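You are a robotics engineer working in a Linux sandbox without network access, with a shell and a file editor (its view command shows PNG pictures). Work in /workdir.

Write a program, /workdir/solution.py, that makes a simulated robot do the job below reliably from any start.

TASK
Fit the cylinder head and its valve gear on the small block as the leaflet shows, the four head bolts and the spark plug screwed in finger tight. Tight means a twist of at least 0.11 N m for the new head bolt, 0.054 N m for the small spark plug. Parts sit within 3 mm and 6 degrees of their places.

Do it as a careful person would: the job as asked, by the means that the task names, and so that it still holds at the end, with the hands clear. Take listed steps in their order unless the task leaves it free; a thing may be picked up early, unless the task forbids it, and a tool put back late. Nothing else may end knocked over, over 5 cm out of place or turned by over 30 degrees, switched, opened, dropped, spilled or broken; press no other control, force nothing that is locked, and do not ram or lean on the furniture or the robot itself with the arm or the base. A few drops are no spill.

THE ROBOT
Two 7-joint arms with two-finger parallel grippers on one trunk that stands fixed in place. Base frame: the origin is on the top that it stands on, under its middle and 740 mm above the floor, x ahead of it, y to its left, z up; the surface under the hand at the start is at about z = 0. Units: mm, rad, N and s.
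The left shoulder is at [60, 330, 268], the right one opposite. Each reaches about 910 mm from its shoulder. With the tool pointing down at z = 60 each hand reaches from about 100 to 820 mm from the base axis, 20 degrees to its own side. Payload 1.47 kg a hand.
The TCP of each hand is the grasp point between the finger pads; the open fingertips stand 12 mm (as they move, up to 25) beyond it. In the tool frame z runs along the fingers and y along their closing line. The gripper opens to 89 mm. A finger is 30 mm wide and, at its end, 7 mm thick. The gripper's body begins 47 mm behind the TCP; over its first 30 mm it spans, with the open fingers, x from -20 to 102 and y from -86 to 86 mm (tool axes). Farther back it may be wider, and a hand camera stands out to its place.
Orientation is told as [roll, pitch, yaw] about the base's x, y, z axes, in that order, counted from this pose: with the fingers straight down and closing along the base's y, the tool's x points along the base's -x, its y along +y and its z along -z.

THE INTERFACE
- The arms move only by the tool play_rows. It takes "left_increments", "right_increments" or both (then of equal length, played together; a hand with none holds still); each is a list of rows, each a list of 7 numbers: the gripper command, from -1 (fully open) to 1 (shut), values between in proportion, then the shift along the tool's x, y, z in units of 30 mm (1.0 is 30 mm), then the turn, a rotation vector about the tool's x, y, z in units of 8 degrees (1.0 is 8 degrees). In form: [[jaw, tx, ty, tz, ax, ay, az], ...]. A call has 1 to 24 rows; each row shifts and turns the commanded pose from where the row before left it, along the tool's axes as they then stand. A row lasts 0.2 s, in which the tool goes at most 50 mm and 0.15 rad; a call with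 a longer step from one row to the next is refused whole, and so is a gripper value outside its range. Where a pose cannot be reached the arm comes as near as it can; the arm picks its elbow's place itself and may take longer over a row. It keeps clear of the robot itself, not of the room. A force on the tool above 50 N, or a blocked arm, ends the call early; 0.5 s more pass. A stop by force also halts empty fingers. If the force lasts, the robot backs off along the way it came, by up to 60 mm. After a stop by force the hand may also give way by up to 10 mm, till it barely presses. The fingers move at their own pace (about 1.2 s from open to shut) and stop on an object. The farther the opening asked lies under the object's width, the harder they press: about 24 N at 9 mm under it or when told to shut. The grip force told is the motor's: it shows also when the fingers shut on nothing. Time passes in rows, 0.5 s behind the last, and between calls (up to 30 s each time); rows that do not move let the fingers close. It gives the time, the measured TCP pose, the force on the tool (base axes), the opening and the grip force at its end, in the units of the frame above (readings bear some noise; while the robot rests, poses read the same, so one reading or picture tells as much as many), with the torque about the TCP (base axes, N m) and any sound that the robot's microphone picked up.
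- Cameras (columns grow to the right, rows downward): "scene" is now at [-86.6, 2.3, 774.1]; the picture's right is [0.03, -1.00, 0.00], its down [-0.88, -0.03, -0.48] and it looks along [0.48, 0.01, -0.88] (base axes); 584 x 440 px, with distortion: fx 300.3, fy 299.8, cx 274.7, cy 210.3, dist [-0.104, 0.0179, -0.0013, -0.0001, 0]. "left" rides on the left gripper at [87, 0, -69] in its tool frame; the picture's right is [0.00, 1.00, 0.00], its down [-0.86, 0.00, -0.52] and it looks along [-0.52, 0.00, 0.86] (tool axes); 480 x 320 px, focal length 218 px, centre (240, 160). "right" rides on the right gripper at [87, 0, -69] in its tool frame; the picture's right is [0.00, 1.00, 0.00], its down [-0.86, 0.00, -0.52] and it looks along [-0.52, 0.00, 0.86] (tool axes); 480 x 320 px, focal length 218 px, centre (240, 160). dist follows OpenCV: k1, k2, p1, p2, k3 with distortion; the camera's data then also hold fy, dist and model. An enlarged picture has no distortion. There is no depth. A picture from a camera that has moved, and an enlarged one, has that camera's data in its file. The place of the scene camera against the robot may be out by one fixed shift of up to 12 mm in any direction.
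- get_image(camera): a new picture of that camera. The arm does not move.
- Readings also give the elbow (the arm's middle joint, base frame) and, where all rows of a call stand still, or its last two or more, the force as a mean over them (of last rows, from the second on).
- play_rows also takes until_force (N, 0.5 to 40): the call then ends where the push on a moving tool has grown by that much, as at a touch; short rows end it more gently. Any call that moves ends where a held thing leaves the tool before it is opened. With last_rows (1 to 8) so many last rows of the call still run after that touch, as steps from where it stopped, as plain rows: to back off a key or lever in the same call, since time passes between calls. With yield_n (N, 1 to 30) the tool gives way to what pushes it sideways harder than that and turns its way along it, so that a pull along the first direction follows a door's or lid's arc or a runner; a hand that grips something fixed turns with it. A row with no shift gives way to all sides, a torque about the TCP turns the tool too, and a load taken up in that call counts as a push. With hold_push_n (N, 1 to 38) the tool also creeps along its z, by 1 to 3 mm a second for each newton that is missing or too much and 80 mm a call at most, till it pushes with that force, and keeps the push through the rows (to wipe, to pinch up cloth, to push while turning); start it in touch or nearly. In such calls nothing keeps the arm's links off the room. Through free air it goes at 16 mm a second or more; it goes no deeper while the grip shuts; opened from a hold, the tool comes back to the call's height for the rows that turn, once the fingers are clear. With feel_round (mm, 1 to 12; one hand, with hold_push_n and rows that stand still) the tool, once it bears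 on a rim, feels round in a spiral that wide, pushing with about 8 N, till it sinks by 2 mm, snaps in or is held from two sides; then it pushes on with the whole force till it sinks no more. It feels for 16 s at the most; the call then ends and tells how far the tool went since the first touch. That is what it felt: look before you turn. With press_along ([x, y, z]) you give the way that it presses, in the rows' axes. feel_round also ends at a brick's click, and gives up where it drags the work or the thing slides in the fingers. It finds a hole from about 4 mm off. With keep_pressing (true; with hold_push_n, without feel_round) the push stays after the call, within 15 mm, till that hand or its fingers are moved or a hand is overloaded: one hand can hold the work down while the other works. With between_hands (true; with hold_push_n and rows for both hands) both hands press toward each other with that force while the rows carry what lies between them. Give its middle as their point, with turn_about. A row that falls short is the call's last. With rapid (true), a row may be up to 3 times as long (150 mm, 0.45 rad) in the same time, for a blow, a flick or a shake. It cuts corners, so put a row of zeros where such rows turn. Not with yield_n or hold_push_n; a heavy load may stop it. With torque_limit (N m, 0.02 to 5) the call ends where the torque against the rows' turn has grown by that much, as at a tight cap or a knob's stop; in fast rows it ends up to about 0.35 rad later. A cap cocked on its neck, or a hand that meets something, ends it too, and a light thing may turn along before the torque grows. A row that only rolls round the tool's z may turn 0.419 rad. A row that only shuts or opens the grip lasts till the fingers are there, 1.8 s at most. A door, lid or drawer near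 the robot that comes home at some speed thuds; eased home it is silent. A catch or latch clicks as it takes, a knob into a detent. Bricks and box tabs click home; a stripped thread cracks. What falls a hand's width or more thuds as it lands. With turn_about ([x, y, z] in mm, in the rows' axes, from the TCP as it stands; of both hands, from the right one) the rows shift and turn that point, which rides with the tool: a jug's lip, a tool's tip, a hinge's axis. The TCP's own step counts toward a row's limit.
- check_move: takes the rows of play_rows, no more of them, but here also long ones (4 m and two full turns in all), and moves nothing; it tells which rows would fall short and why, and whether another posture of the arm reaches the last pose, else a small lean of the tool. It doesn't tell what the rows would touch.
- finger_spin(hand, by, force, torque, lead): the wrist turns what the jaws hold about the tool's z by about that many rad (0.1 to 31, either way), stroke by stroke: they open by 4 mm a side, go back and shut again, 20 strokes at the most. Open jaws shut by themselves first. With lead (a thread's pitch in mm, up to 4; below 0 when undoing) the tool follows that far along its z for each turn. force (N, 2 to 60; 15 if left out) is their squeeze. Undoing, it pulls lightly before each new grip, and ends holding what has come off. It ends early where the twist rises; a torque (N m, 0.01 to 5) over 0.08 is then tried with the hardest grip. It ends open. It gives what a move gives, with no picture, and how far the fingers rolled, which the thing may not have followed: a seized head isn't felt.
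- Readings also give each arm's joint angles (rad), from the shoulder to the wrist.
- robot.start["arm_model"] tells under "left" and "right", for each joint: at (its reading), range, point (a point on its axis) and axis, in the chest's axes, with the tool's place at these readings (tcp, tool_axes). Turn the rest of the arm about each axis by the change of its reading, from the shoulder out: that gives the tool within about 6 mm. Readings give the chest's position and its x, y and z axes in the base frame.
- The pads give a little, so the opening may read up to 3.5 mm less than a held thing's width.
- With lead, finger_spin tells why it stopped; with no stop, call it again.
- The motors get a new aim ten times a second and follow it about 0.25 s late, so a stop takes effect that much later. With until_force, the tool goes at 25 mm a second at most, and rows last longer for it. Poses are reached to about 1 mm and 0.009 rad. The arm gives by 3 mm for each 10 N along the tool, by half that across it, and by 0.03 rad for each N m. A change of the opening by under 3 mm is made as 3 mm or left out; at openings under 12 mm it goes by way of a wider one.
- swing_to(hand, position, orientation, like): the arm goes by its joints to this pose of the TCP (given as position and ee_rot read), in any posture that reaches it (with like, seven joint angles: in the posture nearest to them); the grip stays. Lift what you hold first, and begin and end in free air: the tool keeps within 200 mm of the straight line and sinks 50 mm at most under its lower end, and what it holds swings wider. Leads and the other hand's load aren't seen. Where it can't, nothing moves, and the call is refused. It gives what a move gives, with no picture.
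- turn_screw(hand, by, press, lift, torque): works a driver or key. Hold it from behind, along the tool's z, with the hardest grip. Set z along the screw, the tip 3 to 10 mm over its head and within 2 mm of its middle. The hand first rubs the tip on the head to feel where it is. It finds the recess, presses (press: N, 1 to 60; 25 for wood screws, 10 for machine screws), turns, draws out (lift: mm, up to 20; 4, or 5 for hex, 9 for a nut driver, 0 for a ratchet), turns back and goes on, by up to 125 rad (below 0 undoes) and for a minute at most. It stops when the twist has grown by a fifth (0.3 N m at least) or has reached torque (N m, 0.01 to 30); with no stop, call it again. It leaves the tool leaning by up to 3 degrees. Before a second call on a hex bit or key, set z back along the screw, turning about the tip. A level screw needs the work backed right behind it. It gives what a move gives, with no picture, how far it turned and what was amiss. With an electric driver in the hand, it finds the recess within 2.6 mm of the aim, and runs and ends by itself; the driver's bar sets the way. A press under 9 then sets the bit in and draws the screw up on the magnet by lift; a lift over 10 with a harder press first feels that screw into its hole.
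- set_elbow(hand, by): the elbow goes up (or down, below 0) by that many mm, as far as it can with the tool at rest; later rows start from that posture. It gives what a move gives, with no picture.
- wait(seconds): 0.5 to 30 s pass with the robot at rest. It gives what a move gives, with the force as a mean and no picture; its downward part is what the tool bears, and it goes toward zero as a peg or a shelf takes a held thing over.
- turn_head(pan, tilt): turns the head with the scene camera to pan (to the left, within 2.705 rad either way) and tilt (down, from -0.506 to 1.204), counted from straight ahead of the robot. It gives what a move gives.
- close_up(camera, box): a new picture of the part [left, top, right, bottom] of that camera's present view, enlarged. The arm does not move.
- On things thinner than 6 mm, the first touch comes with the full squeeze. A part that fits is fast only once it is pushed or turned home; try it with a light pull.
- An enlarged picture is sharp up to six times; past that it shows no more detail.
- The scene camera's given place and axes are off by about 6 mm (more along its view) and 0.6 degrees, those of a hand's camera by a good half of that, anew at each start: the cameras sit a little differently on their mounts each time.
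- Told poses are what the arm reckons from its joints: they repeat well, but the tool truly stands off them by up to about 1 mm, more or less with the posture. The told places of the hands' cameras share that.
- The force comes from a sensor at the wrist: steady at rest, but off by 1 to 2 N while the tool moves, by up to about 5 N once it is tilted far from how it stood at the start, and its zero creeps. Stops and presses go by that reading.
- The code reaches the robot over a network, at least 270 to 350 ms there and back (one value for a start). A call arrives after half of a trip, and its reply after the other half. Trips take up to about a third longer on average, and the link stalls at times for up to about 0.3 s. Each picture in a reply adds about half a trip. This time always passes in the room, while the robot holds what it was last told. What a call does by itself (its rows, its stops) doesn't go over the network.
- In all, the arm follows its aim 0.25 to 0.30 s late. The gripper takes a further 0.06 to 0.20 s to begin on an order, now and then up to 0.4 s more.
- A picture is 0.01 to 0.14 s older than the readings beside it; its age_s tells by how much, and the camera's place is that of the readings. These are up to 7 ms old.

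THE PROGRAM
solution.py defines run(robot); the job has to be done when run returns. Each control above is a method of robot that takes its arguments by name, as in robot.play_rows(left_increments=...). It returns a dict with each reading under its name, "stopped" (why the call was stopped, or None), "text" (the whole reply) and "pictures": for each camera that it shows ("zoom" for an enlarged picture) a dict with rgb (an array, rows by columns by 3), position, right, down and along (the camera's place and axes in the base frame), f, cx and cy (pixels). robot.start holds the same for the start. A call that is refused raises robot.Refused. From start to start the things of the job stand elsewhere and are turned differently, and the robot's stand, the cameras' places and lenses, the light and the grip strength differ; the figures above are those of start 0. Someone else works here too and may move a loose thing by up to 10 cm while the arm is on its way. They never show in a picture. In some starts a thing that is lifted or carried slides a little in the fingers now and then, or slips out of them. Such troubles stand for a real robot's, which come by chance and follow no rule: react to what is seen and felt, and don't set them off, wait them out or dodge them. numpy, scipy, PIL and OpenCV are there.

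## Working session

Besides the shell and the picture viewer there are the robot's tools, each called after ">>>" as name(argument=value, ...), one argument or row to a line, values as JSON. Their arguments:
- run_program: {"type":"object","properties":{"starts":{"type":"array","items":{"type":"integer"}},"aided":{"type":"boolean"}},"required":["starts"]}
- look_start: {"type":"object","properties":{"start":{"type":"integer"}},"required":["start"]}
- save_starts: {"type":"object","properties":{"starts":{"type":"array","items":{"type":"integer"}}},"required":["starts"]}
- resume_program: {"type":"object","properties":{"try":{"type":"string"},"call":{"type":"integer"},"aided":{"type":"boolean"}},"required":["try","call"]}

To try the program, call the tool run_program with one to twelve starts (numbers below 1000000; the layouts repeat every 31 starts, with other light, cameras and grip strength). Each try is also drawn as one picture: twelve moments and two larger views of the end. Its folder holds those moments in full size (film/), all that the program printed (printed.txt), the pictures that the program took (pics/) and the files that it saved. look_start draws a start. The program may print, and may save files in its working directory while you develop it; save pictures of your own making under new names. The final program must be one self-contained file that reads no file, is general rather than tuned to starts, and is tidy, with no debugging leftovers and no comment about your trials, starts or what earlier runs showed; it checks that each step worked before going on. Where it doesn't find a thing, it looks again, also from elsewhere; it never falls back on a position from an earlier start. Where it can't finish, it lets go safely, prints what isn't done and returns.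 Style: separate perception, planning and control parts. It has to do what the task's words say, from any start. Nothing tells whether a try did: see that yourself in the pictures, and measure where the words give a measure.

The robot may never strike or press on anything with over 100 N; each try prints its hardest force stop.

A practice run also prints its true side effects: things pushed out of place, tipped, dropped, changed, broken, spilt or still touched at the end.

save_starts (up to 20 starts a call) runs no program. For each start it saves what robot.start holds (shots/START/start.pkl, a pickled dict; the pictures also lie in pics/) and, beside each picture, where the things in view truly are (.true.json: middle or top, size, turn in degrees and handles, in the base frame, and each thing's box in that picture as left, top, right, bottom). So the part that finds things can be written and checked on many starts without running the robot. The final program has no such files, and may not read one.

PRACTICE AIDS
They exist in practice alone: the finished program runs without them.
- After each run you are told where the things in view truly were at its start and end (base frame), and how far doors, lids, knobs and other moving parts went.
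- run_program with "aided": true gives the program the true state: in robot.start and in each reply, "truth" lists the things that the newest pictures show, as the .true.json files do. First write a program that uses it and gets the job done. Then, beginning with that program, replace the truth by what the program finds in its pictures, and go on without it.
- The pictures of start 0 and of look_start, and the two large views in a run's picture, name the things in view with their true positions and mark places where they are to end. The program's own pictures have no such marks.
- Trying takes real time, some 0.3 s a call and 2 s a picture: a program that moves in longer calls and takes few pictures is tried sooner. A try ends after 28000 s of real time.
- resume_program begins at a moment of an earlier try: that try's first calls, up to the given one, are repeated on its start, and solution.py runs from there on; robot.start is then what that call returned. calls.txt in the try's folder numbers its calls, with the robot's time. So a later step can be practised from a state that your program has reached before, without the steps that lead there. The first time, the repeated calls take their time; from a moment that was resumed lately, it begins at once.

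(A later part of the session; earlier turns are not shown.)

```bash
cd /workdir; ls; ls dev runs; cat dev/lib1.py; cat dev/e8.py; cat runs/010_start0/printed.txt | head -80
```

```text
dev
pics
runs
shots
solution.py
start0
dev:
e1.py
e2.py
e3.py
e4.py
e5.py
e6.py
e7.py
e8.py
lib0.py
lib1.py
mont.py
off.py
t1.py
t2.py

runs:
002_start2
003_start0
004_start0
005_start0
006_start0
007_start0
008_start0
009_start0
010_start0
import numpy as np, json, time, cv2
from scipy.spatial.transform import Rotation as Rot
R0 = np.diag([-1.0, 1.0, -1.0])
SH={'left':np.array([60.,330]),'right':np.array([60.,-330])}
def Rof(rpy): return Rot.from_euler('xyz', rpy).as_matrix() @ R0
def down(yaw_deg, pitch_deg=0): return Rot.from_euler('z', yaw_deg, degrees=True).as_matrix() @ Rot.from_euler('y', pitch_deg, degrees=True).as_matrix() @ R0
def tip(w): return 12+np.sqrt(55**2-(w/2-8.9)**2)-42.04
def yaw_of(R): return np.degrees(np.arctan2(-R[0,1],R[1,1]))
class Arm:
    def __init__(s, robot, h, st):
        s.r=robot; s.h=h; s.st=st; s.jaw=1-2*st[h+'_grip_width']/88.7
        if st[h+'_grasp_force']>5: s.jaw=1.0
        s.jaw=float(np.clip(s.jaw,-1,1))
        s.p,s.R=s.pose()
    def pose(s): return np.array(s.st[s.h+'_position'],float), Rof(s.st[s.h+'_ee_rot'])
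    def rows(s, goals, step=40, turn=8):
        p,R=s.p.copy(),s.R.copy(); out=[]
        for g,G in goals:
            g=np.array(g,float); p0,Ra=p.copy(),R.copy()
            rv=Rot.from_matrix(Ra.T@G).as_rotvec()
            n=int(max(1,np.ceil(np.linalg.norm(g-p0)/step),np.ceil(np.degrees(np.linalg.norm(rv))/turn)))
            for i in range(1,n+1):
                d=(R.T@(p0+(g-p0)*i/n-p)).round(1)
                w=np.degrees(Rot.from_matrix(R.T@Ra@Rot.from_rotvec(rv*i/n).as_matrix()).as_rotvec()).round(1)
                p=p+R@d; R=R@Rot.from_rotvec(np.radians(w)).as_matrix()
                out.append(([s.jaw]+list(d/30)+list(w/8),p,R))
        return out
    def play(s, rows, **kw):
        for i in range(0,len(rows),24):
            ch=rows[i:i+24]
            r=s.r.play_rows(**{s.h+'_increments':[[float(x) for x in c[0]] for c in ch]},**kw); s.st.update(r)
            s.p,s.R=ch[-1][1:]
            if r['stopped'] or 'hold_push_n' in kw or 'yield_n' in kw:
                s.p,s.R=s.pose(); break
        return r
    def say(s,what,goal=None):
        q,Q=s.pose(); h=s.h; r=s.st
        print('%6.1f'%r['clock'],h[0],what,q,'' if goal is None else 'err %s %s'%((q-goal[0]).round(1),np.degrees(Rot.from_matrix(Q@goal[1].T).as_rotvec()).round(1)),'F',r[h+'_force'],'T',r[h+'_torque'],'w',r[h+'_grip_width'],r[h+'_grasp_force'], (r['stopped'] or '')[:75], s.extra())
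    def extra(s):
        return [l for l in s.st['text'].split('\n') if l and not l.startswith(('clock','left_','right_','chest','head pan','left joints','right joints','stopped','stops so'))]
    def go(s,p,R=None,step=40,**kw):
        R=s.R if R is None else R
        r=s.play(s.rows([(p,R)],step),**kw); s.say('go',(np.array(p),R)); return r
    def up(s,dz,**kw): return s.go(s.p+[0,0,dz],**kw)
    def polar(s,p,R):
        d=np.array(p[:2])-SH[s.h]; az=np.degrees(np.arctan2(d[1],d[0]))
        return np.array([az,np.hypot(*d),p[2],(yaw_of(R)-az)%360])
    def travel(s,p,yaw,z=300):
        a=s.polar(s.p,s.R); b=s.polar(p,down(yaw)); z=max(z,p[2])
        q7=s.st[s.h+'_joint angles'][6]*(1 if s.h=='left' else -1)
        a[3]+=360*np.round((np.degrees(q7)+180-a[3])/360)
        n=int(max(1,np.ceil(abs(b[0]-a[0])/8),np.ceil(abs(b[3]+b[0]-a[3]-a[0])/8),np.ceil(abs(b[1]-a[1])/40)))
        goals=[([*s.p[:2],max(z,s.p[2])],s.R)]
        for i in range(1,n+1):
            c=a+(b-a)*i/n
            goals.append(([*(SH[s.h]+c[1]*np.array([np.cos(np.radians(c[0])),np.sin(np.radians(c[0]))])),z],down(c[0]+c[3])))
        goals.append((p,down(yaw)))
        s.play(s.rows(goals,45,8.4)); s.say('travel',(np.array(p),down(yaw)))
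    def grip(s,w):
        s.jaw=float(np.clip(1-2*w/88.7,-1,1))
        s.st.update(s.r.play_rows(**{s.h+'_increments':[[s.jaw,0,0,0,0,0,0]]})); s.say('grip %s'%w)
    def still(s,n=3,**kw):
        r=s.play([([s.jaw,0,0,0,0,0,0],s.p,s.R)]*n,**kw); s.say('still %s'%kw); return r
    def zoom(s,P,half_mm):
        p,R=s.pose(); c=p+R@[87,0,-69]
        M=R@np.array([[0,1,0],[-0.856,0,-0.517],[-0.517,0,0.856]]).T
        q=M.T@(np.array(P)-c); u,v=240+218*q[0]/q[2],160+218*q[1]/q[2]
        hh=max(218*half_mm/q[2],26); hw=1.5*hh
        u=np.clip(u,hw,480-hw); v=np.clip(v,hh,320-hh)
        return s.r.close_up(camera=s.h,box=[int(u-hw),int(v-hh),int(u+hw),int(v+hh)])
    def hand(s,z=30,half=35):
        p,R=s.pose(); return s.zoom(p+R@[0,0,z],half)
    def near(s,P,yaw,height,half,lean=12):
        R=down(yaw); c=np.array(P,float)+[0,0,height]+R[:,0]*height*np.tan(np.radians(lean))
        s.travel(c-R@[87,0,-69],yaw,z=0); return s.zoom(P,half)
BL=np.array([334.8,-20.0,79.8])
def blk(u,v,z=0): return BL+[v,-u,z]
def scene(robot,P,half=45):
    c=np.array([-86.6,2.3,774.1]); A=np.array([[0.0301,-0.9995,0],[-0.8783,-0.0265,-0.4773],[0.4771,0.0144,-0.8787]])
    q=A@(np.array(P)-c); u,v=274.7+300*q[0]/q[2],210.3+300*q[1]/q[2]
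    return robot.close_up(camera='scene',box=[int(u-half),int(v-half*.75),int(u+half),int(v+half*.75)])
def run(robot):
    st=dict(robot.start); L=Arm(robot,'left',st); a=Arm(robot,'right',st)
    a.grip(22)
    P=blk(-24,52,0); P[2]=6
    a.travel(P+[12,0,130],180); a.hand(70); a.go(P+[12,0,tip(10)+14],until_force=5); a.hand(); a.grip(0); a.hand(); a.go(a.p+[3,0,3]); a.up(100); a.hand()
    a.travel(blk(-45,35+12,tip(10)+14+5),180,z=0); a.hand()
    a.go(blk(-45,47,tip(10)+2.5),until_force=10); a.still(); a.hand()
    a.grip(20); a.up(40); a.hand(70)
    a.travel([250,-400,300],-90)
    a=L
    U=np.array([np.cos(np.radians(-101)),np.sin(np.radians(-101)),0]); V=np.array([-U[1],U[0],0])
    G=np.array([379,169,14.])
    a.grip(40)
    # closing line along v; the web at the back
    g=G+V*32.6
    a.travel(g+[0,0,80],-101+180); a.hand(70,60); a.go(g+[0,0,tip(23)-4],until_force=5); a.hand(30,60); a.grip(0); a.hand(30,60); a.up(30); a.hand(30,60)
    a.travel(blk(0,32.6,tip(23)-4+20),90); a.hand(30,60); scene(robot,BL)
    a.go(blk(0,32.6,tip(23)-4+4.5),until_force=5); a.still(); a.hand(30,60)
    a.grip(32); a.up(60); a.hand(80,70); 
    a.near([379,169,10],79,200,60)
    a.near(BL,90,200,60)
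    # head
    H=np.array([203,218,0.])
    a.grip(46)
    a.travel(H+[0,0,120],-145+180); a.hand(90,60); a.go(H+[0,0,tip(30)+22],until_force=5); a.grip(0); a.hand(30,60); a.up(30); a.still(); a.hand(30,60)
    a.travel(blk(0,0,2+tip(30)+22+16),90); a.still(); a.hand(30,60); scene(robot,BL)
    a.go(blk(0,0,2+tip(30)+22-1),until_force=15); a.still(); a.hand(30,60)
    a.grip(44); a.up(60); a.near(BL+[0,0,30],90,200,60); scene(robot,BL)
  76.6 r grip 22 [299.3 -43.2 156.7]  F [0.0, 0.1, 0.0] T [-0.02, 0.02, -0.02] w 22.9 0.0  []
  82.3 r travel [399.3   4.  136.8] err [0.5 0.  0.8] [ 0.1 -0.1 -0.1] F [0.1, 0.6, 0.2] T [-0.08, 0.01, -0.01] w 22.9 0.1  []
  87.3 r go [399.4   3.8  45.1] err [ 0.6 -0.2  0.3] [ 0.1 -0.1 -0. ] F [0.1, 0.3, 0.1] T [-0.03, 0.02, 0.0] w 22.9 0.0  []
  89.2 r grip 0 [399.    3.7  44.9]  F [0.1, 0.0, 0.1] T [0.01, 0.03, 0.0] w 9.9 24.0  []
  90.8 r go [402.6   3.7  48.2] err [ 0.8 -0.3  0.4] [ 0.1 -0.2 -0. ] F [-0.2, 0.0, -0.3] T [0.0, -0.02, -0.01] w 9.9 24.2  []
  92.2 r go [402.1   3.8 147.6] err [ 0.3 -0.2 -0.2] [ 0.1 -0.1 -0. ] F [0.4, 0.1, -0.1] T [0.0, 0.05, 0.0] w 9.9 24.7  []
  94.2 r travel [382.2  24.7 123.8] err [ 0.4 -0.3  0.2] [ 0.1 -0.2 -0. ] F [-0.2, 0.0, -0.1] T [0.01, -0.03, 0.0] w 9.9 23.4  []
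  96.2 r go [382.1  24.9 106.9] err [ 0.3 -0.1 -0.2] [ 0.1 -0.1 -0. ] F [-0.3, 0.0, -0.2] T [0.01, -0.03, 0.0] w 9.9 24.3  []
  97.8 r still {} [382.2  24.8 107. ]  F [-0.2, 0.2, -0.3] T [-0.02, -0.03, -0.01] w 9.9 23.9  []
  99.7 r grip 20 [382.1  24.8 107. ]  F [-0.2, 0.3, 0.2] T [-0.04, -0.01, 0.0] w 20.1 0.0  []
 100.8 r go [382.1  24.9 147.7] err [ 0.3 -0.1  0.5] [ 0.2 -0.2 -0. ] F [-0.3, 0.1, 0.2] T [0.0, -0.04, -0.01] w 20.1 0.1  []
 106.4 r travel [ 250.6 -400.8  299. ] err [ 0.6 -0.8 -1. ] [ 0.   0.  -0.2] F [0.1, 0.1, -0.1] T [-0.02, 0.03, 0.0] w 20.1 0.1  []
 108.3 l grip 40 [249.5 399.7 330.3]  F [0.1, -0.1, 0.2] T [0.02, 0.01, 0.0] w 40.3 0.0  []
 112.8 l travel [410.7 161.9  93.7] err [-0.3 -0.9 -0.3] [0.2 0.3 0.2] F [0.0, -0.1, 0.5] T [0.03, 0.01, 0.0] w 40.3 0.2  []
 116.5 l go [410.2 162.2  34.7] err [-0.8 -0.6 -0.2] [0.1 0.2 0.1] F [0.0, -0.4, 0.5] T [0.06, 0.0, 0.01] w 40.3 0.0  []
 118.6 l grip 0 [410.4 163.4  35. ]  F [0.5, -0.3, 0.1] T [0.07, 0.04, -0.01] w 23.2 23.9  []
 120.2 l go [409.9 162.7  64.7] err [-1.1 -0.1 -0.2] [0.1 0.1 0.1] F [0.0, 0.0, -1.3] T [-0.01, -0.02, 0.0] w 23.2 23.4  []
 124.9 l travel [365.4 -20.6 120.2] err [-2.  -0.6 -0.5] [-0.2  0.1  0. ] F [0.4, 0.1, -0.8] T [-0.01, 0.02, 0.0] w 23.2 23.8  []
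 127.3 l go [366.6 -20.1 105.4] err [-0.8 -0.1  0.2] [-0.1  0.   0. ] F [0.3, 0.0, 0.7] T [0.1, 0.06, 0.01] w 23.2 23.7  []
 128.8 l still {} [366.6 -20.1 105.4]  F [0.7, -0.8, 1.3] T [0.1, 0.03, 0.0] w 23.2 23.9  []
 130.8 l grip 32 [366.4 -19.9 105. ]  F [0.5, -0.3, 0.5] T [0.06, 0.08, 0.01] w 32.5 0.0  []
 132.1 l go [366.1 -20.  164.6] err [-1.3  0.  -0.6] [-0.3 -0.   0. ] F [0.2, -0.1, 0.2] T [0.02, 0.04, 0.0] w 32.5 0.0  []
 135.4 l travel [387.  212.8 140.2] err [-0.5  0.1 -0.8] [0.  0.  0.1] F [0.1, -0.4, 0.5] T [0.06, 0.02, 0.01] w 32.5 0.1  []
 139.0 l travel [334.1  23.5 210.7] err [-0.7 -1.  -0.1] [0.1 0.1 0. ] F [0.2, -0.4, 0.3] T [0.05, 0.03, 0.02] w 32.5 0.0  []
 141.0 l grip 46 [334.2  24.  210.6]  F [0.0, -0.4, 0.3] T [0.05, -0.01, 0.02] w 46.5 0.0  []
 144.7 l travel [202.1 218.4 119.5] err [-0.9  0.4 -0.5] [0.2 0.1 0. ] F [0.1, -0.5, -0.2] T [0.07, 0.03, 0.01] w 46.5 0.1  []
 149.8 l go [202.5 218.3  46.3] err [-0.5  0.3 -0.3] [ 0.1 -0.  -0. ] F [0.1, -0.6, 0.3] T [0.1, 0.03, 0.01] w 46.5 0.0  []
 151.5 l grip 0 [202.9 218.1  46.5]  F [0.6, -0.7, 1.1] T [0.22, 0.14, 0.05] w 30.7 24.2  []
 153.8 l go [203.9 218.5  76.8] err [0.9 0.5 0.2] [ 0.  -0.1 -0. ] F [0.2, -0.3, -5.6] T [0.04, 0.02, 0.0] w 30.7 23.9  []
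 155.3 l still {} [203.8 218.5  76.7]  F [0.0, -0.4, -5.5] T [0.05, -0.01, 0.01] w 30.7 23.7  []
 160.6 l travel [333.6 -20.7 144.1] err [-1.2 -0.7 -0.3] [0.2 0.1 0. ] F [-0.1, -0.3, -5.5] T [0.06, 0.0, 0.01] w 30.7 23.8  []
 162.1 l still {} [333.8 -20.6 144.1]  F [0.1, -0.4, -5.6] T [0.07, 0.03, 0.02] w 30.7 23.8  []
 164.7 l go [334.  -20.7 128. ] err [-0.8 -0.7  0.6] [ 0.1 -0.  -0.1] F [1.3, -0.7, -4.1] T [0.08, -0.1, -0.02] w 30.7 24.0  []
 166.2 l still {} [334.  -20.7 128. ]  F [1.3, -0.5, -3.9] T [0.07, -0.03, 0.02] w 30.7 24.1  []
 168.1 l grip 44 [334.2 -20.5 126.9]  F [0.0, -0.4, 0.0] T [0.06, 0.0, 0.02] w 44.0 0.1  []
 169.4 l go [334.  -20.  186.9] err [-0.8  0.  -0.5] [ 0.1 -0.  -0.1] F [0.2, -0.2, -0.1] T [0.02, 0.04, 0.01] w 44.0 0.0  []
 171.1 l travel [334.1  23.3 241.3] err [-0.7 -1.2  0.5] [ 0.  -0.1  0. ] F [0.6, -0.4, 0.6] T [0.02, 0.07, 0.01] w 44.0 0.1  []
```

```bash
cd /workdir; cat dev/off.py; cat dev/mont.py; cat dev/t1.py; ls runs/010_start0 runs/010_start0/pics; tail -30 runs/010_start0/calls.txt
```

```text
import json, cv2, numpy as np, glob
def load(png):
    d=json.load(open(png[:-4]+'.json')); d={k:(np.array(v) if isinstance(v,list) else v) for k,v in d.items()}
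    d['rgb']=cv2.imread(png)[:,:,::-1].copy(); d['file']=png; return d
from scipy.spatial.transform import Rotation as Rot
CAL0={'right':np.r_[1.25,0.47,-3.92,np.radians([-0.368,-0.363,0.274])],'left':np.r_[-0.33,-0.65,6.11,np.radians([-0.317,-0.231,-0.015])]}
def proj(v,P,D=np.zeros(6)):
    A=np.array([v['right'],v['down'],v['along']]); q=(np.asarray(P,float)-v['position'])@A.T
    q=Rot.from_rotvec(D[3:]).apply(q-D[:3])
    return np.c_[v['cx']+v['f']*q[:,0]/q[:,2], v['cy']+v['f']*q[:,1]/q[:,2]]
def ortho(v,D,O,U,V,hu,hv,res=0.15,grid=10):
    u=np.arange(-hu,hu,res); w=np.arange(hv,-hv,-res); uu,ww=np.meshgrid(u,w)
    P=np.array(O)+uu.reshape(-1,1)*np.array(U)+ww.reshape(-1,1)*np.array(V)
    q=proj(v,P,D).astype(np.float32).reshape(len(w),len(u),2)
    im=cv2.remap(v['rgb'][:,:,::-1].copy(),q[...,0],q[...,1],cv2.INTER_CUBIC)
    ov=im.copy()
    for a in np.arange(-200,200,grid):
        x=int(round((a+hu)/res)); y=int(round((hv-a)/res))
        cv2.line(ov,(x,0),(x,len(w)),(0,255,0) if a else (0,0,255),1); cv2.line(ov,(0,y),(len(u),y),(0,255,0) if a else (0,0,255),1)
    return cv2.addWeighted(im,0.7,ov,0.3,0)
def uv(yaw):
    c,s=np.cos(np.radians(yaw)),np.sin(np.radians(yaw)); return np.array([c,s,0]),np.array([-s,c,0])
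import cv2, numpy as np, sys, glob, os
def mont(files, cols=3, out='/workdir/pics/m.png', scale=1.0, label=True):
    ims=[cv2.imread(f) if isinstance(f,str) else f for f in files]
    h=max(i.shape[0] for i in ims); w=max(i.shape[1] for i in ims)
    rows=(len(ims)+cols-1)//cols
    M=np.zeros((rows*h,cols*w,3),np.uint8)
    for k,i in enumerate(ims):
        if i.ndim==2: i=cv2.cvtColor(i,cv2.COLOR_GRAY2BGR)
        i=i.copy()
        if label: cv2.putText(i,os.path.basename(files[k])[:-4] if isinstance(files[k],str) else str(k),(3,14),0,0.45,(0,255,255),1)
        M[k//cols*h:k//cols*h+i.shape[0],k%cols*w:k%cols*w+i.shape[1]]=i
    if scale!=1: M=cv2.resize(M,None,fx=scale,fy=scale,interpolation=cv2.INTER_AREA if scale<1 else cv2.INTER_CUBIC)
    cv2.imwrite(out,M)
if __name__=='__main__':
    cols=int(sys.argv[1]); sc=float(sys.argv[2]); mont(sys.argv[3:],cols,scale=sc)
import sys; sys.path.insert(0,'/workdir/dev')
from off import *
from mont import mont
from scipy.spatial.transform import Rotation as Rot
from scipy.optimize import least_squares
from scipy import ndimage
files=sorted(glob.glob('/workdir/runs/005_start0/pics/*zoom.png'))
H=np.array([[-38,-20],[38,-20],[-38,20],[38,20],[24,-35],[-46,35],[0,0]],float)
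def toW(P,pose):
    c,s=np.cos(pose[3]),np.sin(pose[3]); return np.c_[pose[0]+c*P[:,0]-s*P[:,1],pose[1]+s*P[:,0]+c*P[:,1],np.full(len(P),pose[2])]
def proj(v,P,D=np.zeros(6)):
    A=np.array([v['right'],v['down'],v['along']]); q=(P-v['position'])@A.T
    q=Rot.from_rotvec(D[3:]).apply(q-D[:3])
    return np.c_[v['cx']+v['f']*q[:,0]/q[:,2], v['cy']+v['f']*q[:,1]/q[:,2]]
pose0=np.array([336.5,-20,85,-np.pi/2])
obs=[]
for f in files:
    v=load(f); g=cv2.GaussianBlur(v['rgb'].astype(np.float32).mean(2),(0,0),0.8)
    th=np.linspace(0,2*np.pi,48,endpoint=False); U=np.c_[np.cos(th),np.sin(th)]
    radii=[5,5,5,5,5.6,5.6,26]
    # coarse shift
    best=None
    def score(p):
        s=0
        for c,r in zip(H,radii):
            a=proj(v,toW(c+U*(r+1),p)); b=proj(v,toW(c+U*(r-1),p))
            A=ndimage.map_coordinates(g,a.T[::-1],order=1,mode='nearest');B=ndimage.map_coordinates(g,b.T[::-1],order=1,mode='nearest')
            s+=np.mean(np.log(A+10)-np.log(B+10))
        return s
    c=[(score(pose0+[dx,dy,dz,0]),dx,dy,dz) for dx in range(-6,7,2) for dy in range(-6,7,2) for dz in (-4,0,4)]
    p=pose0+[*max(c)[1:],0]
    cen=[]
    for c,r in zip(H,radii):
        c=c.copy()
        for it in range(3):
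            rr=np.arange(r-2.5,r+2.5,0.1)
            P=(c+U[:,None]*rr[None,:,None]).reshape(-1,2)
            uv=proj(v,toW(P,p)); I=ndimage.map_coordinates(g,uv.T[::-1],order=1,mode='nearest').reshape(48,-1)
            G=ndimage.gaussian_filter1d(I,1.5,axis=1,order=1); k=G.argmax(1); e=rr[k]
            A=np.c_[U,np.ones(48)]; w=np.ones(48)
            for j in range(5):
                s=np.linalg.lstsq(A*w[:,None],e*w,rcond=None)[0]; res=e-A@s; w=1/(1+(res/0.15)**2)
            c=c+s[:2]
        q=proj(v,toW(c[None],p))[0]
        ok=(15<q[0]<465 and 15<q[1]<305)
        cen.append([*q,s[2],ok])
    obs.append((v,np.array(cen)))
import pickle; pickle.dump([({k:x for k,x in v.items() if k!='rgb'},c) for v,c in obs],open('/tmp/obs.pkl','wb'))
for name,O in (('right',obs[:20]),('left',obs[20:])):
    def res(x):
        HH=H.copy(); HH[4:6]+=x[10:14].reshape(2,2); HH[:4]*=1+x[14:16]
        return np.concatenate([((proj(v,toW(HH,x[6:10]),x[:6])-c[:,:2])*200/v['f']*c[:,3:4]).ravel() for v,c in O])
    s=least_squares(res,np.r_[np.zeros(6),pose0,np.zeros(6)],loss='soft_l1',f_scale=0.2)
    print(name,'D',s.x[:3].round(2),np.degrees(s.x[3:6]).round(3),'pose',s.x[6:9].round(2),np.degrees(s.x[9]).round(2),s.x[10:14].round(2),(1+s.x[14:])*[38,20])
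    r=res(s.x).reshape(len(O),7,2)
    for (v,c),rr in zip(O,r): print(v['file'][-12:],rr[c[:,3]>0].mean(0).round(2),rr[c[:,3]>0].std(0).round(2),c[:,2].round(2))
runs/010_start0:
calls.txt
film
film.png
pics
printed.txt
solution.py

runs/010_start0/pics:
056_zoom.json
056_zoom.png
061_zoom.json
061_zoom.png
063_zoom.json
063_zoom.png
066_zoom.json
066_zoom.png
069_zoom.json
069_zoom.png
072_zoom.json
072_zoom.png
075_zoom.json
075_zoom.png
079_zoom.json
079_zoom.png
085_zoom.json
085_zoom.png
087_zoom.json
087_zoom.png
089_zoom.json
089_zoom.png
092_zoom.json
092_zoom.png
094_zoom.json
094_zoom.png
096_zoom.json
096_zoom.png
099_zoom.json
099_zoom.png
103_zoom.json
103_zoom.png
105_zoom.json
105_zoom.png
107_zoom.json
107_zoom.png
111_zoom.json
111_zoom.png
115_zoom.json
115_zoom.png
118_zoom.json
118_zoom.png
122_zoom.json
122_zoom.png
123_zoom.json
123_zoom.png
126_zoom.json
126_zoom.png
131_zoom.json
131_zoom.png
132_zoom.json
132_zoom.png
77 128.8 s play_rows
78 129.2 s close_up
79 130.8 s play_rows
80 132.1 s play_rows
81 132.4 s close_up
82 135.4 s play_rows
83 135.7 s close_up
84 139.0 s play_rows
85 139.3 s close_up
86 141.0 s play_rows
87 144.7 s play_rows
88 145.0 s close_up
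89 149.8 s play_rows
90 151.5 s play_rows
91 151.8 s close_up
92 153.8 s play_rows
93 155.3 s play_rows
94 155.6 s close_up
95 160.6 s play_rows
96 162.1 s play_rows
97 162.4 s close_up
98 162.9 s close_up
99 164.7 s play_rows
100 166.2 s play_rows
101 166.5 s close_up
102 168.1 s play_rows
103 169.4 s play_rows
104 171.1 s play_rows
105 171.4 s close_up
106 171.9 s close_up
```

```bash
cd /workdir; python3 dev/mont.py 4 0.8 runs/010_start0/pics/{066,069,075,079,085,094,099,105,107,111,122,126,131,132}_zoom.png
```

```text
(no output)
```

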